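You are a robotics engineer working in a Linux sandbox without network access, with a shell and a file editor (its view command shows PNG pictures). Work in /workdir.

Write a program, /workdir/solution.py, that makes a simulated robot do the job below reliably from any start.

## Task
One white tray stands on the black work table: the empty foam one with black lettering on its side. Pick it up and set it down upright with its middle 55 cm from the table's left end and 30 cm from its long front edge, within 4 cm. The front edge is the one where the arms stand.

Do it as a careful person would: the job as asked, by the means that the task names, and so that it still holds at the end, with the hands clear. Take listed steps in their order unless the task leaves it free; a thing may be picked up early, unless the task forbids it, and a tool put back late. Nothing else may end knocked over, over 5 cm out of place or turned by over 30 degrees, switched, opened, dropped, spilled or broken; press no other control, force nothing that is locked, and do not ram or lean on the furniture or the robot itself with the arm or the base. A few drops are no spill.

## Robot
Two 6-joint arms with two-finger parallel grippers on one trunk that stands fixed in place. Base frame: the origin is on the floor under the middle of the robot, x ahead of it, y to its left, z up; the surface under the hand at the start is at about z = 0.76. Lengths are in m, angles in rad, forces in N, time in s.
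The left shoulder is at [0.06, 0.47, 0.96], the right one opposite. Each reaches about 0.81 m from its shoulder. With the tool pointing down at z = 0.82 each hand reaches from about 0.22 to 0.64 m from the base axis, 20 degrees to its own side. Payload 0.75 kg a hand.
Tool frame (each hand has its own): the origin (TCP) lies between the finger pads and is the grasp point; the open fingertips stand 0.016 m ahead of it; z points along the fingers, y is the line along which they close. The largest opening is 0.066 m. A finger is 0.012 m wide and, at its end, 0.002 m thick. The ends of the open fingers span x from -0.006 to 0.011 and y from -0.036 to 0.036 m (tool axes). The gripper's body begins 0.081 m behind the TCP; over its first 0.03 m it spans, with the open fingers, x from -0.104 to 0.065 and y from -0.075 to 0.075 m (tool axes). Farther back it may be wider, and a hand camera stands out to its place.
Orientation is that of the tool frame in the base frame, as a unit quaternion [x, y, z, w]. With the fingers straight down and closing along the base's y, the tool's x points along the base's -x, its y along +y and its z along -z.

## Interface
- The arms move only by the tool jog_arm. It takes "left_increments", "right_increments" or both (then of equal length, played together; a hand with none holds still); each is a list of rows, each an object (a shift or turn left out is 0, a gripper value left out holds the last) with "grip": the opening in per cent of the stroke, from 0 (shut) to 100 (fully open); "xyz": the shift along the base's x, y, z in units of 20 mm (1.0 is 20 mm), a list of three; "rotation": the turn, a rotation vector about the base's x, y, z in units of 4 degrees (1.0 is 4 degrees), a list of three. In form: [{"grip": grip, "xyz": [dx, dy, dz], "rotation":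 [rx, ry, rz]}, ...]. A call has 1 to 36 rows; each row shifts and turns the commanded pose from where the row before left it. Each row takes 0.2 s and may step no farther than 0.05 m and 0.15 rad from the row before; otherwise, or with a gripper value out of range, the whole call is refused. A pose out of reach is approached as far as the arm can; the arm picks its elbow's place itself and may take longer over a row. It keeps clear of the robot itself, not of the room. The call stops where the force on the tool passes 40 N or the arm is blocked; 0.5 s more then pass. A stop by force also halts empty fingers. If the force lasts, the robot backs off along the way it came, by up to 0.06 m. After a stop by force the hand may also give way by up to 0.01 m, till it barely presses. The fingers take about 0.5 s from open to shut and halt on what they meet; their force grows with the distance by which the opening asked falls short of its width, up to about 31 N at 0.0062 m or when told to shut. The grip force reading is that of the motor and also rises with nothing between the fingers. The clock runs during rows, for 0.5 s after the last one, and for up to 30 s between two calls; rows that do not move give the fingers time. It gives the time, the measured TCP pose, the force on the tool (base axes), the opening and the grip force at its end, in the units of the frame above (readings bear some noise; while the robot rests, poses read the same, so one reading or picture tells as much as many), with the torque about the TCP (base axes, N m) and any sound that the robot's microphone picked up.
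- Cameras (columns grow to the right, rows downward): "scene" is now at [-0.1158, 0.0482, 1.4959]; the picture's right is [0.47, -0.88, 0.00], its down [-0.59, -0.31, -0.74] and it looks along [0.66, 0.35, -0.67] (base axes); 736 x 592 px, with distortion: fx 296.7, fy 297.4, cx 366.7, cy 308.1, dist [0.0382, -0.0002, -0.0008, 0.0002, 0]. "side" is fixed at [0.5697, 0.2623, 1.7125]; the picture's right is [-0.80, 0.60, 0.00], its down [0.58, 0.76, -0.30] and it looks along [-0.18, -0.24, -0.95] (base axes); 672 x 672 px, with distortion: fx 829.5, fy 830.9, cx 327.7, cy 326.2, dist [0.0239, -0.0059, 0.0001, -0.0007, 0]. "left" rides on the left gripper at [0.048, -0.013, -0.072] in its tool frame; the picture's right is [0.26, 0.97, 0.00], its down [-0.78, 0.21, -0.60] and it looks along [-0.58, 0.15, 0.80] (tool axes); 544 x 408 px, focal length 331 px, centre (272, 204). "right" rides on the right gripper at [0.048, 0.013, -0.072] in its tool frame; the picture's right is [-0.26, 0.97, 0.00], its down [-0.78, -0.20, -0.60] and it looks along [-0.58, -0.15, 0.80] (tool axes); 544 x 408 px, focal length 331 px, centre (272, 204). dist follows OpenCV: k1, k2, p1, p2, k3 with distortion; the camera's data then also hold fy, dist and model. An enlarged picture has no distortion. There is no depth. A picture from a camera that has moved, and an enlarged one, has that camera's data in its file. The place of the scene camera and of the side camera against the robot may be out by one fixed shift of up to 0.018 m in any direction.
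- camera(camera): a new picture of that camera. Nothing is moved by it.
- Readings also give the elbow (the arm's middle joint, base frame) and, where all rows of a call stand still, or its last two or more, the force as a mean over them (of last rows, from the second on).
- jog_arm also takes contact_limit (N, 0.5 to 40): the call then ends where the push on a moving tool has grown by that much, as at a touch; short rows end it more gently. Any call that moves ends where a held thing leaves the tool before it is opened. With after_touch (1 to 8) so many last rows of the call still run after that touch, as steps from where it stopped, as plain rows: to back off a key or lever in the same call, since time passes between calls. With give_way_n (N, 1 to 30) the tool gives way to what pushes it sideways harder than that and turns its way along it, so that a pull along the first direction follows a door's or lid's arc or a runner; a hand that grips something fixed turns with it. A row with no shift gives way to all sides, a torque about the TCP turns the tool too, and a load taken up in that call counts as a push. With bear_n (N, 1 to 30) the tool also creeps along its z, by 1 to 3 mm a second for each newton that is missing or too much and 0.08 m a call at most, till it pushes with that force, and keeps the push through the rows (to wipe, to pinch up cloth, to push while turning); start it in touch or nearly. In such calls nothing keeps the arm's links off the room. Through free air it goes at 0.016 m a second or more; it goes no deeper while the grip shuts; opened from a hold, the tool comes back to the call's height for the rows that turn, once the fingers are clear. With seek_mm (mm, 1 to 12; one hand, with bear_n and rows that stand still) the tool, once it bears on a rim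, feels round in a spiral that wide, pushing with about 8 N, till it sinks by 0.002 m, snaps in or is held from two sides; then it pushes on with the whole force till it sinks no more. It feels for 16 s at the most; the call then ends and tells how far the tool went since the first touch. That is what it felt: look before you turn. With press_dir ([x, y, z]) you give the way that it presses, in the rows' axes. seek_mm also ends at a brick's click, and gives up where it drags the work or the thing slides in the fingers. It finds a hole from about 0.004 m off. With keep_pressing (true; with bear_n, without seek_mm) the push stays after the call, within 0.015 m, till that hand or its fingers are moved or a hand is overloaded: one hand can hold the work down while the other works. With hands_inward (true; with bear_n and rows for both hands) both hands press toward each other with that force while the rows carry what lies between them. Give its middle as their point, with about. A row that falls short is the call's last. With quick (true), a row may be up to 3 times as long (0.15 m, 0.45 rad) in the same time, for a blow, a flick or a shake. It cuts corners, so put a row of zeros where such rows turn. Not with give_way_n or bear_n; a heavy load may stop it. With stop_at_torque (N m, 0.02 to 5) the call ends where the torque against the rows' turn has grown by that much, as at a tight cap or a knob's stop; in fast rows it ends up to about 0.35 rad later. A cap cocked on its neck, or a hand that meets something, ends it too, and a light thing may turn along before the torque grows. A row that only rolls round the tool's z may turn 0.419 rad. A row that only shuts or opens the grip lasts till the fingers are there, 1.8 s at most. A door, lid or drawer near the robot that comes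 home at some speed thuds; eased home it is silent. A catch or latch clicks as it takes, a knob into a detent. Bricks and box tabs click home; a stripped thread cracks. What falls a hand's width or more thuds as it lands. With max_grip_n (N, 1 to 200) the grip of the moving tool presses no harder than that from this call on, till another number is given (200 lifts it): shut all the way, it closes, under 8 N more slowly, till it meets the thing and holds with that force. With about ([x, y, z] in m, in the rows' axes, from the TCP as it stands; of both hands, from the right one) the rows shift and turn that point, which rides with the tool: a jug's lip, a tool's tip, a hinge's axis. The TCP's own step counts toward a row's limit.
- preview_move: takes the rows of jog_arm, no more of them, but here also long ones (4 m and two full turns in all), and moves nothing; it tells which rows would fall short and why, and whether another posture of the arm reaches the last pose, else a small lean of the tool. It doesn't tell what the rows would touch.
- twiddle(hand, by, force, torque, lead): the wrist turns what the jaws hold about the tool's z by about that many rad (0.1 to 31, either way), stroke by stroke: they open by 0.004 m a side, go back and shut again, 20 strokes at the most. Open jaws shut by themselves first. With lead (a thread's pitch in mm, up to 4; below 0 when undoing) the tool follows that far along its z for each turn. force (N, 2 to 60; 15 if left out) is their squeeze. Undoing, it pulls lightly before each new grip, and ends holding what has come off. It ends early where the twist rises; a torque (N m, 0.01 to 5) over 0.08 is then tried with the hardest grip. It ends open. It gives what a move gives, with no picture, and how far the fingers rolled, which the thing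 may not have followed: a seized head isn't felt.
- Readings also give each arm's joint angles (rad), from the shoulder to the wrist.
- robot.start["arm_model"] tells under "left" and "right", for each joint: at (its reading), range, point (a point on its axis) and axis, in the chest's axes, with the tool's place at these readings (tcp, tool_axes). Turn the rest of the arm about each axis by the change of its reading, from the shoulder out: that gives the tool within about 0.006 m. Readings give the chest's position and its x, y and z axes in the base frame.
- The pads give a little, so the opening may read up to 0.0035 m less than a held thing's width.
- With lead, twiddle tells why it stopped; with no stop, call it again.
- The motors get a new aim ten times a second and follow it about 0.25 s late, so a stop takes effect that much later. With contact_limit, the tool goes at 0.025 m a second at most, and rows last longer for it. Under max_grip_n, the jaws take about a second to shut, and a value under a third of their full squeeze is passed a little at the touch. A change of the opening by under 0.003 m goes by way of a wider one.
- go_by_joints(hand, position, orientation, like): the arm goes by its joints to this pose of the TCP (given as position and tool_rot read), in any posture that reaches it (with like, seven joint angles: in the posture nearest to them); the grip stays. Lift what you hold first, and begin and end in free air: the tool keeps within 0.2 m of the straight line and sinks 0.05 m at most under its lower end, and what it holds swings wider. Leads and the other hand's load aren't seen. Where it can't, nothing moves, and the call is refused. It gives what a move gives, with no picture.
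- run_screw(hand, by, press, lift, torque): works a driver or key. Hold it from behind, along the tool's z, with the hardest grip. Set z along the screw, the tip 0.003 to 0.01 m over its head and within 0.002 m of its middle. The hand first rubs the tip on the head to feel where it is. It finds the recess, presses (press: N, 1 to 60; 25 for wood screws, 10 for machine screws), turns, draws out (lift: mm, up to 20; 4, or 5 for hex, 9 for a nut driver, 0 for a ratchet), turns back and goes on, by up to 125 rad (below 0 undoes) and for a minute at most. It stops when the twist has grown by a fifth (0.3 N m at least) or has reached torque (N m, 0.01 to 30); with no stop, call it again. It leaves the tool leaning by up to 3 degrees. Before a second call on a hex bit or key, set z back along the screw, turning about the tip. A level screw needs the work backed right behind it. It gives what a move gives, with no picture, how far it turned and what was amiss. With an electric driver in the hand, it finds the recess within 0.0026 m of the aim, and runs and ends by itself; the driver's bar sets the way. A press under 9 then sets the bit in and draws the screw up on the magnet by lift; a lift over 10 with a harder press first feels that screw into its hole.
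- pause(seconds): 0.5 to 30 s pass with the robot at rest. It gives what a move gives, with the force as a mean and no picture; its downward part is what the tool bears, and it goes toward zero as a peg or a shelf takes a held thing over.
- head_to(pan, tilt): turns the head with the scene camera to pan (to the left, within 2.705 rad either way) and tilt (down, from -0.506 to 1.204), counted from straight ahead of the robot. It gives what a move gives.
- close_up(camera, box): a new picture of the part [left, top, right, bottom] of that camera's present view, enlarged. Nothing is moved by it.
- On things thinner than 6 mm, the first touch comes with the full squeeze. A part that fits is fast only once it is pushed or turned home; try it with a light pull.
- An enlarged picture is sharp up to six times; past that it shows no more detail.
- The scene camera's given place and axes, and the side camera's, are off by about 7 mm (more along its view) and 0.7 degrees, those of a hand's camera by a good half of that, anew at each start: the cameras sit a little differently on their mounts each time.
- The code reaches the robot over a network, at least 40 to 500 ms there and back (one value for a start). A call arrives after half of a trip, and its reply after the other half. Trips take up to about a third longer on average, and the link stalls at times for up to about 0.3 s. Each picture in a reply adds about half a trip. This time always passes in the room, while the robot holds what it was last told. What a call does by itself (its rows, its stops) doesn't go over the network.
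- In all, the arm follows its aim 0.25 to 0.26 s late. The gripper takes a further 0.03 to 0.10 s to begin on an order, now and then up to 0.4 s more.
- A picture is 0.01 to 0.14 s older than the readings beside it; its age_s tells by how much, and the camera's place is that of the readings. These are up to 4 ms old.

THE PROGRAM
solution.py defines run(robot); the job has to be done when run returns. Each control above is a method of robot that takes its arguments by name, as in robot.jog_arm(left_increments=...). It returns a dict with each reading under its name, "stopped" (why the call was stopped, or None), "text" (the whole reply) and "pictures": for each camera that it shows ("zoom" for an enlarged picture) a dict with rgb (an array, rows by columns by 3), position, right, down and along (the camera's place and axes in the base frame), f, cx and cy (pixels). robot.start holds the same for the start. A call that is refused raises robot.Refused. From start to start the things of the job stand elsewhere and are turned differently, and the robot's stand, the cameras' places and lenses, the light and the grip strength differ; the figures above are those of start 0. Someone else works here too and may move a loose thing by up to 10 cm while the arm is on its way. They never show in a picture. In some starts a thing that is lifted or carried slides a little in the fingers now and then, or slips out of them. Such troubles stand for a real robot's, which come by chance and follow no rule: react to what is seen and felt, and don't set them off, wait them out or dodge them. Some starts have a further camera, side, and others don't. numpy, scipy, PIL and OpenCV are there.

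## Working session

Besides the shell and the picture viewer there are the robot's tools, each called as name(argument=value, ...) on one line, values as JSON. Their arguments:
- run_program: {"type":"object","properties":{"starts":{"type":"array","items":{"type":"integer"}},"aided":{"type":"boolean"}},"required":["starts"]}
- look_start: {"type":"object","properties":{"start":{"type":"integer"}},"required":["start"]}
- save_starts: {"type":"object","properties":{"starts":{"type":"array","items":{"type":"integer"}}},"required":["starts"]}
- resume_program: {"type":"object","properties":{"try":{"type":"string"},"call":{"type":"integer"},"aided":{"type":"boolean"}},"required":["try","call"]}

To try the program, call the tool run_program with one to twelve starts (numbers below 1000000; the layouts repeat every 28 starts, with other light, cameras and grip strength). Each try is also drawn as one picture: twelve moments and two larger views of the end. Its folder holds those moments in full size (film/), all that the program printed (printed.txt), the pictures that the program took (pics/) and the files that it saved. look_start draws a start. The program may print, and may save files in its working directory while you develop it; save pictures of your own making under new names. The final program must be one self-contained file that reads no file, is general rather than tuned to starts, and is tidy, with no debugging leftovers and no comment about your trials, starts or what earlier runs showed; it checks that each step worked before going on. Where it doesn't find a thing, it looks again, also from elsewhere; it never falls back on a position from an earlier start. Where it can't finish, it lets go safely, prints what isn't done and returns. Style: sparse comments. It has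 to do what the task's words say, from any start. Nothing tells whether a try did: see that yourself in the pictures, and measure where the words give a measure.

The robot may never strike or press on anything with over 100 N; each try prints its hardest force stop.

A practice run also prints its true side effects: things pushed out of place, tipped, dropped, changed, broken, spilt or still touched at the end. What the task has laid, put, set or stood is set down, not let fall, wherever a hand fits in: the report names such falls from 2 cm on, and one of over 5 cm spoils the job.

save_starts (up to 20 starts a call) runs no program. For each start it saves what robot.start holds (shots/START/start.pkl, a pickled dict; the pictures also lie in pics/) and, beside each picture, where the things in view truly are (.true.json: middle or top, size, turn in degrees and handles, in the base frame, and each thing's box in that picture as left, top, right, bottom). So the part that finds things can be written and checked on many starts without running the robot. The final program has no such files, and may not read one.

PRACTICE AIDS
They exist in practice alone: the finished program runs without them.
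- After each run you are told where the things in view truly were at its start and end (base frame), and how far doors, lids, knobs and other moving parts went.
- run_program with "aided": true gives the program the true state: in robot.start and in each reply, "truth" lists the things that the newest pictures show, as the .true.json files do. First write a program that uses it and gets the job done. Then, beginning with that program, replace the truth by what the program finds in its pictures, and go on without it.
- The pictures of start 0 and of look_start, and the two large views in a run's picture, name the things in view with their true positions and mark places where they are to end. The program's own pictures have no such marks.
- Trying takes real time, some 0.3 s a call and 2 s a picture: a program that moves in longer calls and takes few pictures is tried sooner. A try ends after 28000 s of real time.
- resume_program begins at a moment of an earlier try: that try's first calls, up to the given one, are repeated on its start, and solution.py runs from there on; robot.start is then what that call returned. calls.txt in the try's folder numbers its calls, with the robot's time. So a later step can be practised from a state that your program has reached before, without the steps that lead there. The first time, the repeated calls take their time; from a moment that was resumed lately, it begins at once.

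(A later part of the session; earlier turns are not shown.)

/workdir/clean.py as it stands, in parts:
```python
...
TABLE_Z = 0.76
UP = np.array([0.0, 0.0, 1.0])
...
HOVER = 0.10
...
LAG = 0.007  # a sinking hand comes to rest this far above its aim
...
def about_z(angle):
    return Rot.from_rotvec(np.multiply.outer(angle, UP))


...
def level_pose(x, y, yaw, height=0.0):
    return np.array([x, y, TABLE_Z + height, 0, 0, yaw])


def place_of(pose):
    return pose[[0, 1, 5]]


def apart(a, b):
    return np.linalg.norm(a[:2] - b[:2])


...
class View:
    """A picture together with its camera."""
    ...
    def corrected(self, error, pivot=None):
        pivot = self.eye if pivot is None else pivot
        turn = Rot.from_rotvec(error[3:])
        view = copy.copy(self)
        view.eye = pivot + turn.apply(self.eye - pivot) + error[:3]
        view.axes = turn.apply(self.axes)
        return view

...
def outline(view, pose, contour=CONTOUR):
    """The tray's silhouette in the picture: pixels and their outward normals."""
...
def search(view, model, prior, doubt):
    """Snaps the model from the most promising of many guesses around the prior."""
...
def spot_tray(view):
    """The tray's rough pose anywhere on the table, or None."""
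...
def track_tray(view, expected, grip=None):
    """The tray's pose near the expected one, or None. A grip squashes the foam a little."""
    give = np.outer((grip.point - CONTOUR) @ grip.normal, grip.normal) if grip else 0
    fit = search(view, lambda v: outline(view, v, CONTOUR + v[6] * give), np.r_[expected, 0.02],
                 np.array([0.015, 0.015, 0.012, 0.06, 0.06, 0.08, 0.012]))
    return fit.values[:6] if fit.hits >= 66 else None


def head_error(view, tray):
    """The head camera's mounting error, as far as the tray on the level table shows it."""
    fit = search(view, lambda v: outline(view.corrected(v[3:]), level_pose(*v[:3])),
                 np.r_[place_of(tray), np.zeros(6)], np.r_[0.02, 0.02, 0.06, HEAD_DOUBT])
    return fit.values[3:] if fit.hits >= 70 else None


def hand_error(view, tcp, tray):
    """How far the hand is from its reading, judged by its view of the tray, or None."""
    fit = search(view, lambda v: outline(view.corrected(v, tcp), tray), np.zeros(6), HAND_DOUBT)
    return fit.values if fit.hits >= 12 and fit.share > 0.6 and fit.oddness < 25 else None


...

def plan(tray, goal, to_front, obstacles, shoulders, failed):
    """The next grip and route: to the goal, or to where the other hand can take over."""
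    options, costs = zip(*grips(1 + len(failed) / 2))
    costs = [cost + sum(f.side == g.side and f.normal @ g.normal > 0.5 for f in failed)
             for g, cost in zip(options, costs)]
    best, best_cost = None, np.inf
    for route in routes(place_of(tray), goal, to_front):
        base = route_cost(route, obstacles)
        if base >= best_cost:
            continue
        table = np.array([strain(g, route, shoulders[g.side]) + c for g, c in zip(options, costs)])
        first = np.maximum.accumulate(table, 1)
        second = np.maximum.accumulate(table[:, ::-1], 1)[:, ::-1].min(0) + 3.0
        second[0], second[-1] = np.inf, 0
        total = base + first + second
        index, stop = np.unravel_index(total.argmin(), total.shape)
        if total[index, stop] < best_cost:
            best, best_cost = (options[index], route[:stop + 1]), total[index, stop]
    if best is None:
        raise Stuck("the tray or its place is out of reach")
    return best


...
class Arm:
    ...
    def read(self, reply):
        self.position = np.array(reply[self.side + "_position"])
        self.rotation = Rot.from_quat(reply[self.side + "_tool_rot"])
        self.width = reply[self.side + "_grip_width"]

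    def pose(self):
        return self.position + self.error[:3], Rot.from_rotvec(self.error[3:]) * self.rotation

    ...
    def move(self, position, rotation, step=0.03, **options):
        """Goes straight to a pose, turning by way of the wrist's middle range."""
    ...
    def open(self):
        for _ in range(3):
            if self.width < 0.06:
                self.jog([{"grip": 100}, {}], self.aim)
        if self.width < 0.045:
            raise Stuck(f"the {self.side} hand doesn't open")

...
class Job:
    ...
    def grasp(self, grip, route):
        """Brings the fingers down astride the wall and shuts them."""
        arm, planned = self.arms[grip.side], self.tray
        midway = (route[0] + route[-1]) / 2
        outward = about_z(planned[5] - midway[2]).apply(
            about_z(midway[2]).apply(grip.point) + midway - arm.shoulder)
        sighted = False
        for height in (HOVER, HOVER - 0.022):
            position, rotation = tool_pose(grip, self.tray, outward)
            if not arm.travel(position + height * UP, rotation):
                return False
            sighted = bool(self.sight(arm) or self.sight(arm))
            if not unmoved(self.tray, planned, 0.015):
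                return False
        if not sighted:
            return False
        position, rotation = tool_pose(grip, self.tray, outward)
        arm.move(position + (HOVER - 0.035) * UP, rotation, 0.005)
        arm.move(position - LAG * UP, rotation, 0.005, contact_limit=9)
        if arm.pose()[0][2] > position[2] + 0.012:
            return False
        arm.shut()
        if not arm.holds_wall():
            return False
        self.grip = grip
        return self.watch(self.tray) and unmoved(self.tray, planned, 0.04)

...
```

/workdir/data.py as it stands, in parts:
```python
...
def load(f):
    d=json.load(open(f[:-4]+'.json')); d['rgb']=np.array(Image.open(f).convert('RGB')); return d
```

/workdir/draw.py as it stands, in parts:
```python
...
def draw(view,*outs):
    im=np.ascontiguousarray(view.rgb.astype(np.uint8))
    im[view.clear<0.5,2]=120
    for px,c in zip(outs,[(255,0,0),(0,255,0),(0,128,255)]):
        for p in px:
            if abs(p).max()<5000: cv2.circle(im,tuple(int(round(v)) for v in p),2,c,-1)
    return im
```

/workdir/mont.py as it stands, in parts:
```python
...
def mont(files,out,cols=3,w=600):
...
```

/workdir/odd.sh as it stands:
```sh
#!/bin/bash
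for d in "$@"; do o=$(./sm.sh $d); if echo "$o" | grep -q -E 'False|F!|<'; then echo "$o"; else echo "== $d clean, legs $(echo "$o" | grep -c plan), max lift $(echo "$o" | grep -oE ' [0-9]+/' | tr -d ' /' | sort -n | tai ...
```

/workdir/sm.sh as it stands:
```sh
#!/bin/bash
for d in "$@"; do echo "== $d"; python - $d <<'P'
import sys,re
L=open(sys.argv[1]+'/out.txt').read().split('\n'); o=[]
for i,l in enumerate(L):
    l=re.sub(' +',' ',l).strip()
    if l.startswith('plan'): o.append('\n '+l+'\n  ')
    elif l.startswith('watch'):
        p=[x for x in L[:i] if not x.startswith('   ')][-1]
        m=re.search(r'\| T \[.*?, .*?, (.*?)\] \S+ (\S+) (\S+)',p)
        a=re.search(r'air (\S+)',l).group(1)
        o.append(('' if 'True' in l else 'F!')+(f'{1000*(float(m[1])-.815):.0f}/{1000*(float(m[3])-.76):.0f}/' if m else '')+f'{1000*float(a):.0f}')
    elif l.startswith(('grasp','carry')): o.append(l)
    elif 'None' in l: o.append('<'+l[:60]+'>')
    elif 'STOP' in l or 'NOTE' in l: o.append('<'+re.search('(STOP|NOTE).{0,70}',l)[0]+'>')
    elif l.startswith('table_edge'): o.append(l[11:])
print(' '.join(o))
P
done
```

```bash
cd /workdir && sed -n 64,84p runs/013_start7110/calls.txt | tr '\n' ';'; python - <<'E'
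from clean import *; from data import *; from draw import *; from mont import mont
np.set_printoptions(precision=3,suppress=True)
d='runs/013_start7110/pics/'
r=spot_tray(View(load(d+'006_scene.png'))); he=head_error(View(load(d+'007_zoom.png')),r)
r=spot_tray(View(load(d+'080_scene.png'))); ims=[]
for n in ('081','085','088','095'):
    v=View(load(d+n+'_zoom.png')).corrected(he); t=track_tray(v,r); print(n,t)
    if n=='088': T=t
    if n in('088','095'): ims.append(draw(v,outline(v,t)[0]))
A=np.array([[-.26,.97,0],[-.78,-.2,-.6],[-.58,-.15,.8]])
for n in ('084','087'):
    v=View(load(d+n+'_right.png'),'right'); tcp=v.eye+(A@-np.array([.048,.013,-.072]))@v.axes
    L=level_pose(*place_of(T)); e=hand_error(v,tcp,L); print(n,tcp,e, 'in tray',about_z(-T[5]).apply(tcp+e[:3]-L[:3]))
    ims.append(draw(v,outline(v.corrected(e,tcp),L)[0]))
mont(ims,'pics/a.jpg',2,600)
E
python - <<'E'
import glob,re,numpy as np
R=[]
for f in sorted(glob.glob('/workdir/runs/00[89]*/out.txt')+glob.glob('/workdir/runs/01[014]*/out.txt')):
    L=open(f).read().split('\n')
    for i,l in enumerate(L):
        if 'grasp True' in l:
            M=[x for x in L[:i] if not x.startswith('   ')][-3:]
            F=[np.array(eval(re.findall(r'\[.*?\]',m)[1])) for m in M]; T=[np.array(eval(re.search(r'T (\[.*?\])',m)[1])) for m in M]
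            R.append((f[14:-8],F[0][2],F[1][2],round(1000*np.linalg.norm(T[2]-T[0]))))
print(np.percentile([r[1] for r in R],[0,5,50,100]),np.percentile([r[2]-r[1] for r in R],[0,50,95,100]),sorted(r[3] for r in R))
E
```

```text
64 103.9 s jog_arm;65 104.0 s camera;66 104.9 s close_up;67 110.1 s jog_arm;68 110.2 s camera;69 110.4 s close_up;70 112.4 s jog_arm;71 112.5 s camera;72 112.7 s close_up;73 115.2 s jog_arm;74 116.5 s jog_arm;75 118.1 s jog_arm;76 122.1 s jog_arm;77 122.2 s camera;78 123.2 s close_up;79 127.7 s jog_arm;80 127.8 s camera;81 128.0 s close_up;82 129.9 s jog_arm;83 130.0 s camera;84 130.2 s close_up;081 [0.43  0.035 0.759 0.    0.002 1.791]
085 [ 0.43   0.035  0.759 -0.001 -0.002  1.791]
088 [ 0.43   0.035  0.759  0.    -0.001  1.792]
095 [0.43  0.035 0.759 0.    0.001 1.791]
084 [ 0.31  -0.015  0.936] [ 0.015 -0.003 -0.003 -0.08   0.003 -0.024] in tray [-0.029  0.114  0.173]
087 [ 0.296 -0.011  0.902] [ 0.01  -0.005 -0.004 -0.08  -0.031 -0.019] in tray [-0.023  0.132  0.138]
[-2.     0.245  5.7    8.2  ] [-2.1   0.1   5.04  7.8 ] [0, 0, 0, 0, 0, 0, 0, 0, 1, 1, 1, 1, 1, 1, 1, 1, 1, 1, 1, 1, 1, 1, 1, 1, 2, 2, 2, 2, 2, 2, 2, 2, 2, 2, 2, 2, 2, 3, 3, 3, 3, 3, 3, 3, 3, 3, 3, 3, 3, 4, 4, 4, 4, 4, 4, 5, 5, 5, 5, 6, 6, 6, 6, 6, 6, 6, 7, 7, 9, 11]
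```

View /workdir/pics/a.jpg

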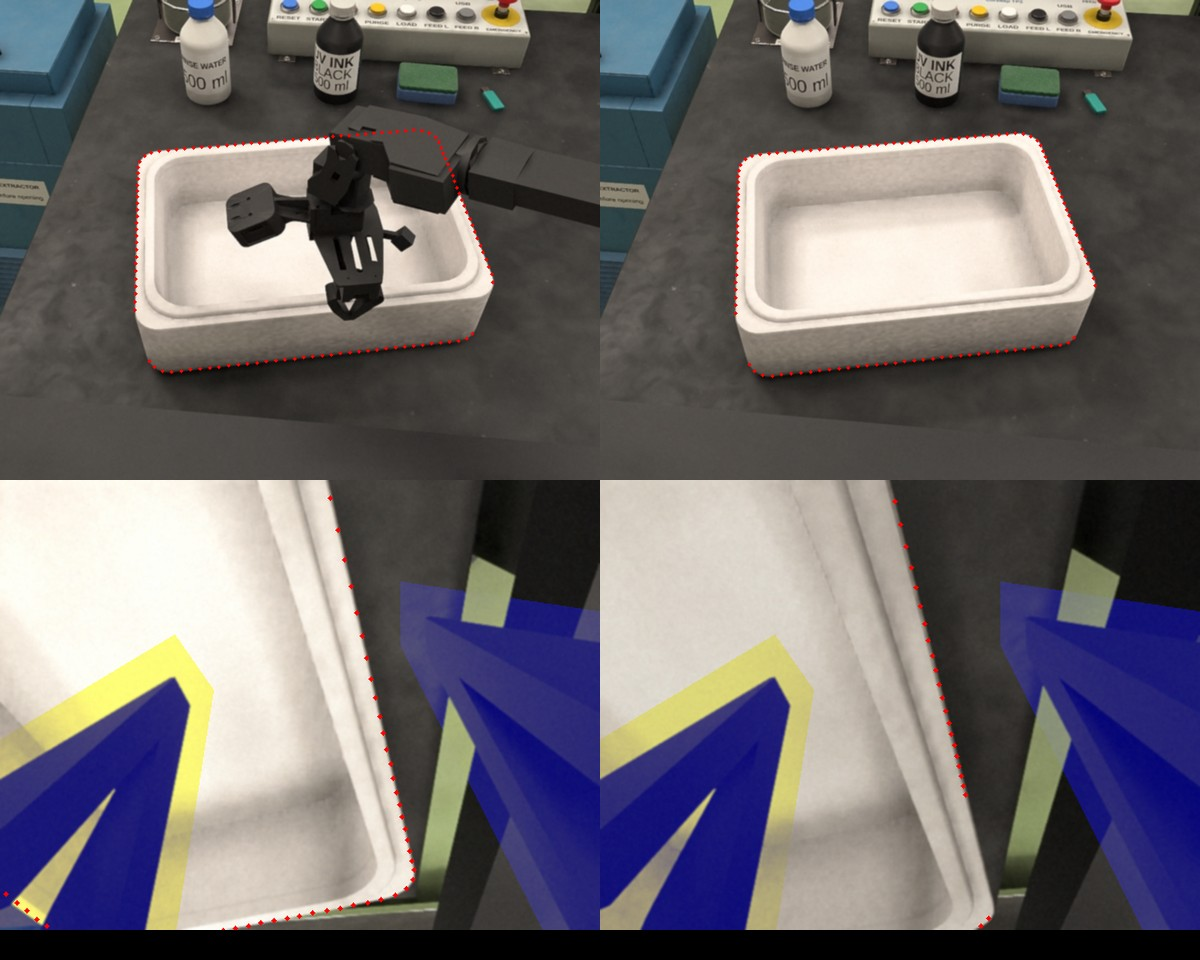

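```bash
cd /workdir && cat > solution.py <<'E'
def run(robot):
    s = robot.start
    print(s["right_position"], s["right_force"], s["stopped"])
E
```

```text
(no output)
```

resume_program(try="013_start7110", call=73)

```text
start 7110: the program ran to its end; ended at 115 s after 0 calls; force stops 0; side effects: none; picture: runs/015_start7110/film.png
truly, at the start (base frame, m): white tray middle [0.522, 0.158, 0.815], turned 100.0 degrees; work table top [0.55, -0.5, 0.76], turned -90.0 degrees; lid middle [0.77, 0.207, 0.923], turned -90.0 degrees; rinse water bottle middle [0.77, 0.207, 0.844], turned -90.0 degrees; lid middle [0.79, -0.003, 0.923], turned -110.0 degrees
truly, at the end (base frame, m): white tray middle [0.422, 0.029, 0.815], turned 102.0 degrees
truly, parts that move: spray bottle trigger turns from 0 (shut) to 20 (open) degrees: -0 at the start, -0 to -0 on the way, -0 at the end
[0.3001, -0.0117, 0.8979] [-6.7, -10.2, -2.3] None
```

resume_program(try="013_start7110", call=74)

```text
start 7110: the program ran to its end; ended at 117 s after 0 calls; force stops 0; side effects: none; picture: runs/016_start7110/film.png
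truly, at the start (base frame, m): white tray middle [0.522, 0.158, 0.815], turned 100.0 degrees; work table top [0.55, -0.5, 0.76], turned -90.0 degrees; lid middle [0.77, 0.207, 0.923], turned -90.0 degrees; rinse water bottle middle [0.77, 0.207, 0.844], turned -90.0 degrees; lid middle [0.79, -0.003, 0.923], turned -110.0 degrees
truly, at the end (base frame, m): white tray middle [0.422, 0.029, 0.815], turned 102.0 degrees
[0.299, -0.012, 0.8945] [-7.2, -11.2, -4.2] stopped in row 3 (right hand): the force on the tool changed by as much as was asked; the commanded pose now lies on the row's line, as far along as the tool got
```

```bash
cd /workdir && cp clean.py solution.py; grep -h -B1 STOP runs/012_*/out.txt | cut -c1-90
```

```text
46.0 left 8 [0.5464, 0.4202, 0.9073] [3.6, -0.5, 5.0] w 0.0661 el 1.377 q7 0.112   | T [0.
48.2 left 16 [0.5472, 0.4205, 0.8841] [3.9, 0.4, 3.2] w 0.0658 el 1.419 q7 0.106 STOP stop
--
144.1 left 7 [0.4509, 0.3446, 0.9005] [-10.7, 4.6, 0.7] w 0.066 el 1.752 q7 0.414   | T [0
146.4 left 16 [0.4514, 0.3444, 0.8829] [-5.5, 3.4, -2.1] w 0.066 el 1.78 q7 0.415 STOP sto
--
48.6 left 9 [0.4607, 0.3473, 0.9076] [1.4, -1.5, 4.9] w 0.0659 el 1.719 q7 -0.014   | T [0
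50.9 left 16 [0.4604, 0.3474, 0.8838] [-8.1, 2.5, -1.3] w 0.0659 el 1.754 q7 -0.019 STOP s
--
46.4 right 9 [0.3727, -0.0459, 0.8869] [14.2, 22.4, 0.3] w 0.066 el 1.199 q7 1.033   | T [
48.1 right 16 [0.3737, -0.0444, 0.8843] [-5.1, -6.8, -2.6] w 0.066 el 1.23 q7 1.035 STOP s
--
91.3 left 7 [0.4257, 0.3389, 0.9062] [0.9, 0.6, 5.7] w 0.066 el 1.871 q7 0.253   | T [0.40
93.3 left 16 [0.4262, 0.3377, 0.8868] [-1.4, -0.3, -0.5] w 0.066 el 1.901 q7 0.255 STOP st
--
87.0 right 17 [0.5332, -0.1086, 0.8963] [-26.9, -21.9, -5.0] w 0.066 el 0.6 q7 0.67   | T 
88.2 right 16 [0.5326, -0.1077, 0.8938] [-20.5, -14.2, -6.4] w 0.066 el 0.607 q7 0.672 STO
--
105.3 right 7 [0.3791, -0.0571, 0.9074] [-15.6, -18.4, -1.7] w 0.066 el 1.086 q7 -0.653   
106.8 right 16 [0.3809, -0.0563, 0.8989] [-8.9, -10.7, -5.4] w 0.066 el 1.091 q7 -0.653 ST
```

```bash
cd /workdir && python - <<'E'
s=open('clean.py').read()
a='''        arm.move(position + (HOVER - 0.035) * UP, rotation, 0.005)
        arm.move(position - LAG * UP, rotation, 0.005, contact_limit=9)
'''
b='''        # Friction reads as a touch until the hand has begun to sink.
        sinking = min(position[2] + HOVER - 0.035, arm.pose()[0][2] - 2 * LAG)
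        arm.move(np.array([*position[:2], sinking]), rotation, 0.005)
        arm.move(position - LAG * UP, rotation, 0.005, contact_limit=10)
'''
assert a in s
open('clean.py','w').write(s.replace(a,b))
E
cat clean.py tail.py inject.py > solution.py
```

```text
(no output)
```

run_program(starts=[0,5,9], aided=true)

```text
start 0: the program ran to its end; ended at 191 s after 122 calls; force stops 0; side effects: none; picture: runs/017_start0/film.png
truly, at the start (base frame, m): white tray middle [0.537, 0.204, 0.815], turned 87.0 degrees; work table top [0.55, -0.4, 0.76], turned -90.0 degrees; lid middle [0.79, 0.172, 0.923], turned -110.0 degrees; ink bottle middle [0.79, 0.172, 0.844], turned -110.0 degrees; rinse water bottle middle [0.77, 0.382, 0.844], turned -90.0 degrees
truly, at the end (base frame, m): white tray middle [0.501, -0.049, 0.815], turned 81.0 degrees; work table top [0.55, -0.4, 0.76], turned -90.0 degrees; spray bottle trigger middle [0.53, -0.611, 0.985], turned to -0.0 degrees (shut 0.0, open 20.0); spray bottle middle [0.53, -0.647, 0.895], turned -90.0 degrees
truly, parts that move: spray bottle trigger turns from 0 (shut) to 20 (open) degrees: -0 at the start, -0 to -0 on the way, -0 at the end; reset button slides from 0 (shut) to 4 (open) mm: -0 at the start, -0 to -0 on the way, -0 at the end; start button slides from 0 (shut) to 4 (open) mm: -0 at the start, -0 to -0 on the way, -0 at the end; stop button slides from 0 (shut) to 4 (open) mm: -0 at the start, -0 to -0 on the way, -0 at the end
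Done: the tray stands 0.3 cm from its place.

start 5: the program ran to its end; ended at 194 s after 124 calls; force stops 0; side effects: none; picture: runs/017_start5/film.png
truly, at the start (base frame, m): white tray middle [0.406, 0.176, 0.815], turned 88.0 degrees; work table top [0.55, -0.5, 0.76], turned -90.0 degrees; rinse water bottle middle [0.743, 0.25, 0.844], turned -90.0 degrees; lid middle [0.763, 0.04, 0.923], turned -110.0 degrees; ink bottle middle [0.763, 0.04, 0.844], turned -110.0 degrees
truly, at the end (base frame, m): white tray middle [0.509, -0.154, 0.815], turned 115.0 degrees; work table top [0.55, -0.5, 0.76], turned -90.0 degrees
truly, parts that move: spray bottle trigger turns from 0 (shut) to 20 (open) degrees: -0 at the start, -0 to -0 on the way, -0 at the end
Done: the tray stands 0.6 cm from its place.

start 9: the program ran to its end; ended at 158 s after 104 calls; force stops 0; side effects: none; picture: runs/017_start9/film.png
truly, at the start (base frame, m): white tray middle [0.567, -0.004, 0.815], turned 0.0 degrees; work table top [0.6, -0.5, 0.76], turned -90.0 degrees
truly, at the end (base frame, m): white tray middle [0.554, -0.155, 0.815], turned 0.0 degrees; work table top [0.6, -0.5, 0.76], turned -90.0 degrees
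truly, parts that move: spray bottle trigger turns from 0 (shut) to 20 (open) degrees: -0 at the start, -0 to -0 on the way, -0 at the end; left feed button slides from 0 (shut) to 4 (open) mm: -0 at the start, -0 to -0 on the way, -0 at the end; right feed button slides from 0 (shut) to 4 (open) mm: -0 at the start, -0 to -0 on the way, -0 at the end; load button slides from 0 (shut) to 4 (open) mm: -0 at the start, -0 to -0 on the way, -0 at the end; purge button slides from 0 (shut) to 4 (open) mm: -0 at the start, -0 to -0 on the way, -0 at the end
Done: the tray stands 0.1 cm from its place.
```

```bash
cd /workdir && grep -h -B1 STOP runs/017_*/out.txt | cut -c1-90; cat clean.py tail.py > solution.py
```

```text
47.6 left 8 [0.5464, 0.4213, 0.9083] [5.6, -0.9, 6.3] w 0.0661 el 1.37 q7 0.106   | T [0.5
49.8 left 16 [0.5475, 0.4216, 0.8839] [2.4, -0.3, 3.5] w 0.0658 el 1.419 q7 0.098 STOP sto
--
93.6 left 8 [0.5421, 0.3668, 0.8954] [3.9, 0.6, 3.5] w 0.0661 el 1.354 q7 0.244   | T [0.5
95.4 left 14 [0.5433, 0.3663, 0.8853] [3.9, -0.8, 2.7] w 0.0658 el 1.381 q7 0.255 STOP sto
--
48.7 right 9 [0.3741, -0.045, 0.886] [13.9, 22.5, -0.4] w 0.066 el 1.192 q7 1.023   | T [0
50.4 right 15 [0.3748, -0.0438, 0.8848] [-4.8, -5.5, -1.0] w 0.066 el 1.22 q7 1.025 STOP s
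--
93.9 left 8 [0.4248, 0.3401, 0.8988] [2.9, -0.4, 6.6] w 0.066 el 1.892 q7 0.243   | T [0.4
95.5 left 14 [0.4238, 0.34, 0.8864] [-4.3, 1.8, -1.7] w 0.066 el 1.909 q7 0.25 STOP stoppe
--
88.5 right 17 [0.5342, -0.1088, 0.8926] [-27.6, -22.9, -5.3] w 0.066 el 0.627 q7 0.675   |
89.8 right 15 [0.5342, -0.1083, 0.8915] [-25.4, -20.4, -4.1] w 0.066 el 0.618 q7 0.675 STO
--
107.2 right 8 [0.532, -0.16, 0.8912] [0.2, 0.0, 3.8] w 0.066 el 0.979 q7 0.613   | T [0.55
108.6 right 13 [0.5327, -0.1598, 0.8867] [-8.7, -7.6, -1.4] w 0.066 el 0.988 q7 0.618 STOP
```

run_program(starts=[63,64,65,66,67,69,73,93,97,121,125,149], aided=true)

```text
start 63: the program ran to its end; ended at 84 s after 49 calls; force stops 0; side effects: none; picture: runs/018_start63/film.png
truly, at the start (base frame, m): white tray middle [0.427, 0.084, 0.815], turned -86.0 degrees; work table top [0.55, -0.5, 0.76], turned -90.0 degrees
truly, at the end (base frame, m): white tray middle [0.501, -0.151, 0.815], turned -66.0 degrees; work table top [0.55, -0.5, 0.76], turned -90.0 degrees
truly, parts that move: spray bottle trigger turns from 0 (shut) to 20 (open) degrees: -0 at the start, -0 to -0 on the way, -0 at the end; right feed button slides from 0 (shut) to 4 (open) mm: -0 at the start, -0 to -0 on the way, -0 at the end; emergency stop slides from 0 (shut) to 8 (open) mm: 0 at the start, 0 to 0 on the way, 0 at the end; left feed button slides from 0 (shut) to 4 (open) mm: -0 at the start, -0 to -0 on the way, -0 at the end; load button slides from 0 (shut) to 4 (open) mm: -0 at the start, -0 to -0 on the way, -0 at the end
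Done: the tray stands 0.2 cm from its place.

start 64: the program ran to its end; ended at 82 s after 53 calls; force stops 0; side effects: none; picture: runs/018_start64/film.png
truly, at the start (base frame, m): white tray middle [0.536, 0.096, 0.815], turned -77.0 degrees; work table top [0.55, -0.5, 0.76], turned -90.0 degrees
truly, at the end (base frame, m): white tray middle [0.491, -0.153, 0.815], turned -77.0 degrees; work table top [0.55, -0.5, 0.76], turned -90.0 degrees
truly, parts that move: spray bottle trigger turns from 0 (shut) to 20 (open) degrees: -0 at the start, -0 to -0 on the way, -0 at the end
Done: the tray stands 0.5 cm from its place.

start 65: the program ran to its end; ended at 87 s after 47 calls; force stops 0; side effects: none; picture: runs/018_start65/film.png
truly, at the start (base frame, m): white tray middle [0.567, -0.004, 0.815], turned 0.0 degrees; work table top [0.6, -0.5, 0.76], turned -90.0 degrees
truly, at the end (base frame, m): white tray middle [0.555, -0.153, 0.815], turned 0.0 degrees; work table top [0.6, -0.5, 0.76], turned -90.0 degrees; spray bottle trigger middle [0.58, -0.711, 0.985], turned to -0.0 degrees (shut 0.0, open 20.0)
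truly, parts that move: spray bottle trigger turns from 0 (shut) to 20 (open) degrees: -0 at the start, -0 to -0 on the way, -0 at the end
Done: the tray stands 0.1 cm from its place.

start 66: the program ran to its end; ended at 88 s after 51 calls; force stops 0; side effects: none; picture: runs/018_start66/film.png
truly, at the start (base frame, m): white tray middle [0.471, 0.08, 0.815], turned -90.0 degrees; work table top [0.6, -0.55, 0.76], turned -90.0 degrees
truly, at the end (base frame, m): white tray middle [0.551, -0.2, 0.815], turned -70.0 degrees; work table top [0.6, -0.55, 0.76], turned -90.0 degrees
truly, parts that move: right feed button slides from 0 (shut) to 4 (open) mm: -0 at the start, -0 to -0 on the way, -0 at the end; emergency stop slides from 0 (shut) to 8 (open) mm: 0 at the start, 0 to 0 on the way, 0 at the end; left feed button slides from 0 (shut) to 4 (open) mm: -0 at the start, -0 to -0 on the way, -0 at the end; load button slides from 0 (shut) to 4 (open) mm: -0 at the start, -0 to -0 on the way, -0 at the end
Done: the tray stands 0.1 cm from its place.

start 67: the program ran to its end; ended at 85 s after 51 calls; force stops 0; side effects: none; picture: runs/018_start67/film.png
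truly, at the start (base frame, m): white tray middle [0.434, 0.198, 0.815], turned 131.0 degrees; work table top [0.55, -0.5, 0.76], turned -90.0 degrees
truly, at the end (base frame, m): white tray middle [0.502, -0.151, 0.815], turned 110.0 degrees; work table top [0.55, -0.5, 0.76], turned -90.0 degrees
Done: the tray stands 0.2 cm from its place.

start 69: the program ran to its end; ended at 135 s after 82 calls; force stops 0; side effects: none; picture: runs/018_start69/film.png
truly, at the start (base frame, m): white tray middle [0.599, 0.177, 0.815], turned 99.0 degrees; work table top [0.6, -0.5, 0.76], turned -90.0 degrees
truly, at the end (base frame, m): white tray middle [0.553, -0.15, 0.815], turned 99.0 degrees; work table top [0.6, -0.5, 0.76], turned -90.0 degrees; spray bottle trigger middle [0.58, -0.711, 0.985], turned to -0.0 degrees (shut 0.0, open 20.0)
truly, parts that move: spray bottle trigger turns from 0 (shut) to 20 (open) degrees: -0 at the start, -0 to -0 on the way, -0 at the end
Done: the tray stands 0.2 cm from its place.

start 73: the program ran to its end; ended at 97 s after 51 calls; force stops 0; side effects: none; picture: runs/018_start73/film.png
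truly, at the start (base frame, m): white tray middle [0.524, 0.124, 0.815], turned -108.0 degrees; work table top [0.55, -0.55, 0.76], turned -90.0 degrees
truly, at the end (base frame, m): white tray middle [0.506, -0.197, 0.815], turned -87.0 degrees; work table top [0.55, -0.55, 0.76], turned -90.0 degrees; spray bottle trigger middle [0.53, -0.761, 0.985], turned to -0.0 degrees (shut 0.0, open 20.0)
truly, parts that move: spray bottle trigger turns from 0 (shut) to 20 (open) degrees: -0 at the start, -0 to -0 on the way, -0 at the end
Done: the tray stands 0.3 cm from its place.

start 93: the program ran to its end; ended at 81 s after 45 calls; force stops 0; side effects: none; picture: runs/018_start93/film.png
truly, at the start (base frame, m): white tray middle [0.567, -0.004, 0.815], turned 0.0 degrees; work table top [0.6, -0.5, 0.76], turned -90.0 degrees
truly, at the end (base frame, m): white tray middle [0.548, -0.151, 0.815], turned 0.0 degrees; work table top [0.6, -0.5, 0.76], turned -90.0 degrees
truly, parts that move: spray bottle trigger turns from 0 (shut) to 20 (open) degrees: -0 at the start, -0 to -0 on the way, -0 at the end
Done: the tray stands 0.1 cm from its place.

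start 97: the program ran to its end; ended at 130 s after 82 calls; force stops 0; side effects: none; picture: runs/018_start97/film.png
truly, at the start (base frame, m): white tray middle [0.599, 0.177, 0.815], turned 99.0 degrees; work table top [0.6, -0.5, 0.76], turned -90.0 degrees
truly, at the end (base frame, m): white tray middle [0.552, -0.152, 0.815], turned 119.0 degrees; work table top [0.6, -0.5, 0.76], turned -90.0 degrees; spray bottle trigger middle [0.58, -0.711, 0.985], turned to -0.0 degrees (shut 0.0, open 20.0)
truly, parts that move: spray bottle trigger turns from 0 (shut) to 20 (open) degrees: -0 at the start, -0 to -0 on the way, -0 at the end
Done: the tray stands 0.3 cm from its place.

start 121: the program ran to its end; ended at 154 s after 85 calls; force stops 0; side effects: none; picture: runs/018_start121/film.png
truly, at the start (base frame, m): white tray middle [0.567, -0.004, 0.815], turned 0.0 degrees; work table top [0.6, -0.5, 0.76], turned -90.0 degrees; sponge middle [0.65, -0.6, 0.776]; memory stick middle [0.843, -0.26, 0.764], turned -70.0 degrees
truly, at the end (base frame, m): white tray middle [0.553, -0.151, 0.815], turned 0.0 degrees; work table top [0.6, -0.5, 0.76], turned -90.0 degrees; spray bottle trigger middle [0.58, -0.711, 0.985], turned to -0.0 degrees (shut 0.0, open 20.0)
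truly, parts that move: spray bottle trigger turns from 0 (shut) to 20 (open) degrees: -0 at the start, -0 to -0 on the way, -0 at the end; left feed button slides from 0 (shut) to 4 (open) mm: -0 at the start, -0 to -0 on the way, -0 at the end; right feed button slides from 0 (shut) to 4 (open) mm: -0 at the start, -0 to -0 on the way, -0 at the end; load button slides from 0 (shut) to 4 (open) mm: -0 at the start, -0 to -0 on the way, -0 at the end; purge button slides from 0 (shut) to 4 (open) mm: -0 at the start, -0 to -0 on the way, -0 at the end; emergency stop slides from 0 (shut) to 8 (open) mm: 0 at the start, 0 to 0 on the way, 0 at the end
Done: the tray stands 0.1 cm from its place.

start 125: the program ran to its end; ended at 138 s after 80 calls; force stops 0; side effects: none; picture: runs/018_start125/film.png
truly, at the start (base frame, m): white tray middle [0.599, 0.177, 0.815], turned 99.0 degrees; work table top [0.6, -0.5, 0.76], turned -90.0 degrees
truly, at the end (base frame, m): white tray middle [0.551, -0.154, 0.815], turned 99.0 degrees; work table top [0.6, -0.5, 0.76], turned -90.0 degrees; spray bottle trigger middle [0.58, -0.711, 0.985], turned to -0.0 degrees (shut 0.0, open 20.0)
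truly, parts that move: spray bottle trigger turns from 0 (shut) to 20 (open) degrees: -0 at the start, -0 to -0 on the way, -0 at the end
Done: the tray stands 0.1 cm from its place.

start 149: the program ran to its end; ended at 84 s after 45 calls; force stops 0; side effects: none; picture: runs/018_start149/film.png
truly, at the start (base frame, m): white tray middle [0.567, -0.004, 0.815], turned 0.0 degrees; work table top [0.6, -0.5, 0.76], turned -90.0 degrees
truly, at the end (base frame, m): white tray middle [0.548, -0.155, 0.815], turned 0.0 degrees; work table top [0.6, -0.5, 0.76], turned -90.0 degrees; spray bottle trigger middle [0.58, -0.711, 0.985], turned to -0.0 degrees (shut 0.0, open 20.0)
truly, parts that move: spray bottle trigger turns from 0 (shut) to 20 (open) degrees: -0 at the start, -0 to -0 on the way, -0 at the end
Done: the tray stands 0.1 cm from its place.
```

```bash
cd /workdir && cp clean.py solution.py; ./odd.sh runs/018_* | cut -c1-260; python - <<'E'
import glob,re,numpy as np
R=[]
for f in sorted(glob.glob('/workdir/runs/018*/out.txt')):
    L=open(f).read().split('\n')
    for i,l in enumerate(L):
        if 'grasp True' in l:
            M=[x for x in L[:i] if not x.startswith('   ')][-3:]
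            F=[np.array(eval(re.findall(r'\[.*?\]',m)[1])) for m in M]
            R.append(round(float(F[1][2]-F[0][2]),1))
print(sorted(R))
E
```

```text
== runs/018_start121
(180.6, -0.26) (90.6, 0.398) (180.6, -0.262) (90.6, 0.398) 
 plan right [0.188 0.031 0.074] -0.1 from [0.576 0.002 3.148] to [ 0.563 -0.146 3.148] 5 goal [ 0.563 -0.146]
   0/0/-2 grasp True 8/-1/1 30/29/29 35/34/33 F!0/0/-0 carry False 
 plan right [0.022 0.126 0.074] 0.1 from [ 0.559 -0.046 3.161] to [ 0.563 -0.146 3.161] 3 goal [ 0.563 -0.146]
   0/0/1 grasp True 1/0/4 15/12/18 F!1/0/4 carry False F!0/0/2 
 plan right [0.188 0. 0.074] 0.0 from [ 0.565 -0.097 3.149] to [ 0.563 -0.146 3.149] 2 goal [ 0.563 -0.146]
   0/0/-2 grasp True 11/1/3 33/31/32 39/38/37 5/-1/-1 carry True
== runs/018_start125 clean, legs 2, max lift 41
== runs/018_start149 clean, legs 1, max lift 38
== runs/018_start63 clean, legs 1, max lift 39
== runs/018_start64 clean, legs 1, max lift 45
== runs/018_start65 clean, legs 1, max lift 38
== runs/018_start66 clean, legs 1, max lift 40
== runs/018_start67 clean, legs 1, max lift 41
== runs/018_start69 clean, legs 2, max lift 40
== runs/018_start73 clean, legs 1, max lift 39
== runs/018_start93 clean, legs 1, max lift 37
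== runs/018_start97 clean, legs 2, max lift 42
[-2.4, -1.7, -1.6, -1.4, -0.8, -0.8, -0.6, -0.3, -0.3, 0.0, 0.1, 0.5, 0.6, 1.2, 1.5, 4.3, 7.0]
```

```bash
cd /workdir && sed -i 's/shoulders, failed)$/shoulders, failed[-3:])/' clean.py && cp clean.py solution.py && grep -n 'failed' solution.py && grep -n -E '#|open\(|truth|print' solution.py; python -c "print([n%28 for n in (50101,60214,70327,80440,90553,100666,200779,300892,401005,501118,601231,701345)])"
```

```text
356:def plan(tray, goal, to_front, obstacles, shoulders, failed):
358:    options, costs = zip(*grips(1 + len(failed) / 2))
359:    costs = [cost + sum(f.side == g.side and f.normal @ g.normal > 0.5 for f in failed)
425:        failed = (reply["stopped"] or "out of reach" in reply["text"]
427:        self.aim = (self.position, self.rotation) if failed else aim
428:        return not failed
668:        failed = []
675:                               shoulders, failed[-3:])
677:                failed.append(grip)
21:# The tray. Its pose is x, y, z of its underside's middle, tilt about x and y, and yaw.
25:GRIP_FORCE = 14  # a hard squeeze crushes the foam
29:LAG = 0.007  # a sinking hand comes to rest this far above its aim
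30:MAX_REACH = 0.565  # level distance from shoulder to wrist
34:# What the open fingers cover in the left hand's picture; the right one's is mirrored.
40:# Where the left hand looks for the front edge: x, way to the left of the tray, z and yaw.
53:# ---------------------------------------------------------------- geometry
109:# ---------------------------------------------------------------- seeing
218:    # A second step farther out means that the first one is the rim's, not the outline's.
289:    # From beyond the edge, the table's side and frame would be taken for its top.
310:# ---------------------------------------------------------------- planning
389:# ---------------------------------------------------------------- moving
469:    def open(self):
591:        # Friction reads as a touch until the hand has begun to sink.
663:            arm.open()
690:        print(f"Done: the tray stands {100 * apart(job.tray, job.goal):.1f} cm from its place.")
692:        print(f"Not done, the tray isn't set in its place: {trouble}.")
696:            print(f"The hands aren't clear: {further}.")
[9, 14, 19, 24, 1, 6, 19, 4, 17, 2, 15, 1]
```

run_program(starts=[50101,60214,70327,80440,90553,100666,200779,300892,401005,501118,601231,701345])

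```text
start 50101: the program ran to its end; ended at 81 s after 49 calls; force stops 0; side effects: none; picture: runs/019_start50101/film.png
truly, at the start (base frame, m): white tray middle [0.567, -0.004, 0.815], turned 0.0 degrees; work table top [0.6, -0.5, 0.76], turned -90.0 degrees
truly, at the end (base frame, m): white tray middle [0.552, -0.152, 0.815], turned -1.0 degrees; work table top [0.6, -0.5, 0.76], turned -90.0 degrees
truly, parts that move: spray bottle trigger turns from 0 (shut) to 20 (open) degrees: -0 at the start, -0 to -0 on the way, -0 at the end
Done: the tray stands 0.2 cm from its place.

start 60214: the program ran to its end; ended at 120 s after 74 calls; force stops 0; side effects: none; picture: runs/019_start60214/film.png
truly, at the start (base frame, m): white tray middle [0.43, 0.182, 0.815], turned 163.0 degrees; work table top [0.55, -0.5, 0.76], turned -90.0 degrees
truly, at the end (base frame, m): white tray middle [0.507, -0.151, 0.815], turned 132.0 degrees; work table top [0.55, -0.5, 0.76], turned -90.0 degrees
Done: the tray stands 0.1 cm from its place.

start 70327: the program ran to its end; ended at 111 s after 70 calls; force stops 0; side effects: none; picture: runs/019_start70327/film.png
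truly, at the start (base frame, m): white tray middle [0.433, 0.159, 0.815], turned -79.0 degrees; work table top [0.55, -0.5, 0.76], turned -90.0 degrees
truly, at the end (base frame, m): white tray middle [0.507, -0.15, 0.815], turned -78.0 degrees; work table top [0.55, -0.5, 0.76], turned -90.0 degrees
Done: the tray stands 0.3 cm from its place.

start 80440: the program ran to its end; ended at 91 s after 53 calls; force stops 0; side effects: none; picture: runs/019_start80440/film.png
truly, at the start (base frame, m): white tray middle [0.414, 0.202, 0.815], turned 97.0 degrees; work table top [0.55, -0.5, 0.76], turned -90.0 degrees; lid middle [0.79, 0.001, 0.923], turned -110.0 degrees; ink bottle middle [0.79, 0.001, 0.844], turned -110.0 degrees
truly, at the end (base frame, m): white tray middle [0.5, -0.152, 0.815], turned 116.0 degrees; work table top [0.55, -0.5, 0.76], turned -90.0 degrees
Done: the tray stands 0.2 cm from its place.

start 90553: the program ran to its end; ended at 79 s after 51 calls; force stops 0; side effects: none; picture: runs/019_start90553/film.png
truly, at the start (base frame, m): white tray middle [0.458, 0.105, 0.815], turned 171.0 degrees; work table top [0.55, -0.5, 0.76], turned -90.0 degrees; lid middle [0.79, 0.107, 0.923], turned -110.0 degrees; ink bottle middle [0.79, 0.107, 0.844], turned -110.0 degrees; rinse water bottle middle [0.77, 0.317, 0.844], turned -90.0 degrees
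truly, at the end (base frame, m): white tray middle [0.501, -0.152, 0.815], turned 171.0 degrees; work table top [0.55, -0.5, 0.76], turned -90.0 degrees
truly, parts that move: spray bottle trigger turns from 0 (shut) to 20 (open) degrees: -0 at the start, -0 to -0 on the way, -0 at the end
Done: the tray stands 0.2 cm from its place.

start 100666: the program ran to its end; ended at 88 s after 53 calls; force stops 0; side effects: none; picture: runs/019_start100666/film.png
truly, at the start (base frame, m): white tray middle [0.465, 0.099, 0.815], turned -86.0 degrees; work table top [0.6, -0.55, 0.76], turned -90.0 degrees
truly, at the end (base frame, m): white tray middle [0.55, -0.2, 0.815], turned -65.0 degrees; work table top [0.6, -0.55, 0.76], turned -90.0 degrees
truly, parts that move: spray bottle trigger turns from 0 (shut) to 20 (open) degrees: -0 at the start, -0 to -0 on the way, -0 at the end; emergency stop slides from 0 (shut) to 8 (open) mm: 0 at the start, 0 to 0 on the way, 0 at the end; right feed button slides from 0 (shut) to 4 (open) mm: -0 at the start, -0 to -0 on the way, -0 at the end; left feed button slides from 0 (shut) to 4 (open) mm: -0 at the start, -0 to -0 on the way, -0 at the end; load button slides from 0 (shut) to 4 (open) mm: -0 at the start, -0 to -0 on the way, -0 at the end
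Done: the tray stands 0.2 cm from its place.

start 200779: the program ran to its end; ended at 180 s after 93 calls; force stops 0; side effects: none; picture: runs/019_start200779/film.png
truly, at the start (base frame, m): white tray middle [0.433, 0.159, 0.815], turned -78.0 degrees; work table top [0.55, -0.5, 0.76], turned -90.0 degrees; lid middle [0.79, 0.141, 0.923], turned -110.0 degrees
truly, at the end (base frame, m): white tray middle [0.504, -0.154, 0.815], turned -78.0 degrees; work table top [0.55, -0.5, 0.76], turned -90.0 degrees
truly, parts that move: spray bottle trigger turns from 0 (shut) to 20 (open) degrees: -0 at the start, -0 to -0 on the way, -0 at the end
Done: the tray stands 0.3 cm from its place.

start 300892: the program ran to its end; ended at 100 s after 53 calls; force stops 0; side effects: none; picture: runs/019_start300892/film.png
truly, at the start (base frame, m): white tray middle [0.481, 0.183, 0.815], turned 101.0 degrees; work table top [0.55, -0.5, 0.76], turned -90.0 degrees; lid middle [0.79, 0.099, 0.923], turned -110.0 degrees; rinse water bottle middle [0.77, 0.309, 0.844], turned -90.0 degrees; ink bottle middle [0.79, 0.099, 0.844], turned -110.0 degrees
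truly, at the end (base frame, m): white tray middle [0.498, -0.154, 0.815], turned 101.0 degrees; work table top [0.55, -0.5, 0.76], turned -90.0 degrees
truly, parts that move: spray bottle trigger turns from 0 (shut) to 20 (open) degrees: -0 at the start, -0 to -0 on the way, -0 at the end
Done: the tray stands 0.4 cm from its place.

start 401005: the program ran to its end; ended at 90 s after 53 calls; force stops 0; side effects: none; picture: runs/019_start401005/film.png
truly, at the start (base frame, m): white tray middle [0.524, 0.124, 0.815], turned -108.0 degrees; work table top [0.55, -0.55, 0.76], turned -90.0 degrees
truly, at the end (base frame, m): white tray middle [0.503, -0.202, 0.815], turned -87.0 degrees; work table top [0.55, -0.55, 0.76], turned -90.0 degrees
truly, parts that move: spray bottle trigger turns from 0 (shut) to 20 (open) degrees: -0 at the start, -0 to -0 on the way, -0 at the end
Done: the tray stands 0.4 cm from its place.

start 501118: the program ran to its end; ended at 156 s after 76 calls; force stops 0; side effects: none; picture: runs/019_start501118/film.png
truly, at the start (base frame, m): white tray middle [0.509, 0.172, 0.815], turned 96.0 degrees; work table top [0.6, -0.5, 0.76], turned -90.0 degrees; lid middle [0.82, 0.192, 0.923], turned -90.0 degrees
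truly, at the end (base frame, m): white tray middle [0.553, -0.154, 0.815], turned 115.0 degrees; work table top [0.6, -0.5, 0.76], turned -90.0 degrees
Done: the tray stands 0.4 cm from its place.

start 601231: the program ran to its end; ended at 118 s after 68 calls; force stops 0; side effects: none; picture: runs/019_start601231/film.png
truly, at the start (base frame, m): white tray middle [0.423, 0.087, 0.815], turned -16.0 degrees; work table top [0.55, -0.4, 0.76], turned -90.0 degrees
truly, at the end (base frame, m): white tray middle [0.505, -0.055, 0.815], turned -67.0 degrees; work table top [0.55, -0.4, 0.76], turned -90.0 degrees; spray bottle trigger middle [0.53, -0.611, 0.985], turned to -0.0 degrees (shut 0.0, open 20.0); spray bottle middle [0.53, -0.648, 0.895], turned -90.0 degrees
truly, parts that move: spray bottle trigger turns from 0 (shut) to 20 (open) degrees: -0 at the start, -0 to -0 on the way, -0 at the end
Done: the tray stands 0.1 cm from its place.

start 701345: the program ran to its end; ended at 80 s after 51 calls; force stops 0; side effects: none; picture: runs/019_start701345/film.png
truly, at the start (base frame, m): white tray middle [0.458, 0.105, 0.815], turned 171.0 degrees; work table top [0.55, -0.5, 0.76], turned -90.0 degrees
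truly, at the end (base frame, m): white tray middle [0.501, -0.155, 0.815], turned 171.0 degrees; work table top [0.55, -0.5, 0.76], turned -90.0 degrees
Done: the tray stands 0.3 cm from its place.
```

```bash
cd /workdir && cat > t10.py <<'E'
from clean import *; from data import *; import sys,os
for d in sys.argv[1:]:
    P=[p for p in sorted(glob.glob(d+'/pics/*.png')) if '/000_' not in p]; he=None; o=[]
    for p in P:
        k=os.path.basename(p)[4:-4]
        if k=='scene': r=spot_tray(View(load(p))); o.append('\n  S')
        elif k=='zoom':
            v=View(load(p))
            if he is None: he=head_error(v,r)
            v=v.corrected(he)
            ray=np.r_[(v.size/2-v.centre)/v.focal,1]@v.axes; c=v.eye+ray*(0.825-v.eye[2])/ray[2]
            t=track_tray(v,level_pose(c[0],c[1],r[5],0.02))
            if t is None: t=track_tray(v,r)
            if t is None: o.append('?'); continue
            o.append('%d:%d'%(round(100*apart(t,r)),round(1000*(t[2]-TABLE_Z)))); r=t
        else: o.append(k[0].upper())
    print(d,' '.join(o))
E
python t10.py runs/019_start{60214,70327,200779,501118,601231} runs/013_start{7110,9004,12345}; cmp solution.py runs/019_start50101/solution.py && echo same
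```

```text
runs/019_start60214 
  S 0:1 0:1 L 0:1 L 0:1 
  S 0:1 L 0:1 L 0:1 0:-5 1:2 0:20 5:27 5:26 5:26 0:-6 
  S 0:1 R 0:1 R 0:1 1:-5 1:6 1:22 4:29 5:29 5:30 5:30 4:39 0:1 
  S 0:0
runs/019_start70327 
  S 1:0 0:0 L 0:0 L 0:0 
  S 1:0 R 0:0 R 0:0 1:-6 1:-3 0:14 5:22 4:23 5:-7 
  S 1:1 R 0:1 R 0:1 1:4 1:7 1:26 5:33 5:34 4:33 5:26 1:2 
  S 1:2
runs/019_start200779 
  S 1:0 0:0 L 0:0 L 0:0 
  S 1:0 R 0:0 R 0:0 1:-7 1:-4 1:-7 0:-7 0:-8 
  S 0:0 L 0:0 L 0:0 1:-9 1:5 1:20 5:-9 
  S 0:0 R 0:0 R 0:0 0:2 1:4 0:16 4:32 4:35 5:34 4:33 4:34 5:33 1:3 
  S 0:2
runs/019_start501118 
  S 1:1 0:1 L 0:1 L 0:1 
  S 0:1 L 0:1 L 0:1 1:-7 1:9 1:23 4:31 5:36 5:28 5:29 5:28 5:28 0:-4 
  S 1:2 R 0:2 R 0:2 0:1 1:16 4:30 4:32 4:30 0:3 0:1 
  S 1:1
runs/019_start601231 
  S 1:0 0:0 L 0:0 L 0:0 
  S 1:0 L 0:0 L 0:0 1:4 1:12 1:33 4:-1 
  S 1:0 R 0:0 R 0:0 0:-5 1:0 1:24 3:27 3:28 3:30 3:32 4:39 0:4 
  S 1:0
runs/013_start7110 
  S 1:0 0:0 L 0:0 L 0:0 
  S 1:0 L 0:0 L 0:0 1:-7 0:14 2:27 4:-9 0:-8 
  S 1:0 L 0:0 L 0:0 0:-1 1:15 4:38 4:34 5:39 5:34 0:-1 
  S 1:0 R 0:0 R 0:0 
  S 1:0 R 0:-1 R 0:0 1:-9 0:5 1:-8 0:-8 
  S 1:0 R 0:0 R 0:0 0:-2 1:14 1:33 5:35 5:34 5:33 5:32 0:7 1:-4 
  S 1:-1
runs/013_start9004 
  S 1:0 0:0 L 0:0 L 0:0 
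  S 1:0 R 0:1 R 0:0 1:-7 1:0 0:4 0:-7 1:6 
  S 1:0 R 0:1 R 0:1 1:-7 1:3 0:15 4:-6 0:-8 
  S 0:0 R 0:0 R 0:0 0:2 1:6 0:19 5:25 4:30 4:37 5:34 5:33 5:32 4:37 0:-3 
  S 0:-1
runs/013_start12345 
  S 5:-1 0:-1 L 0:0 L 0:0 
  S 5:-1 R 0:0 R 0:0 1:3 1:6 0:3 
  S 1:-1 R 0:0 R 0:0 1:3 1:7 0:19 5:36 5:35 5:35 5:36 5:34 5:33 0:6 0:-2 
  S 0:-1
same
```

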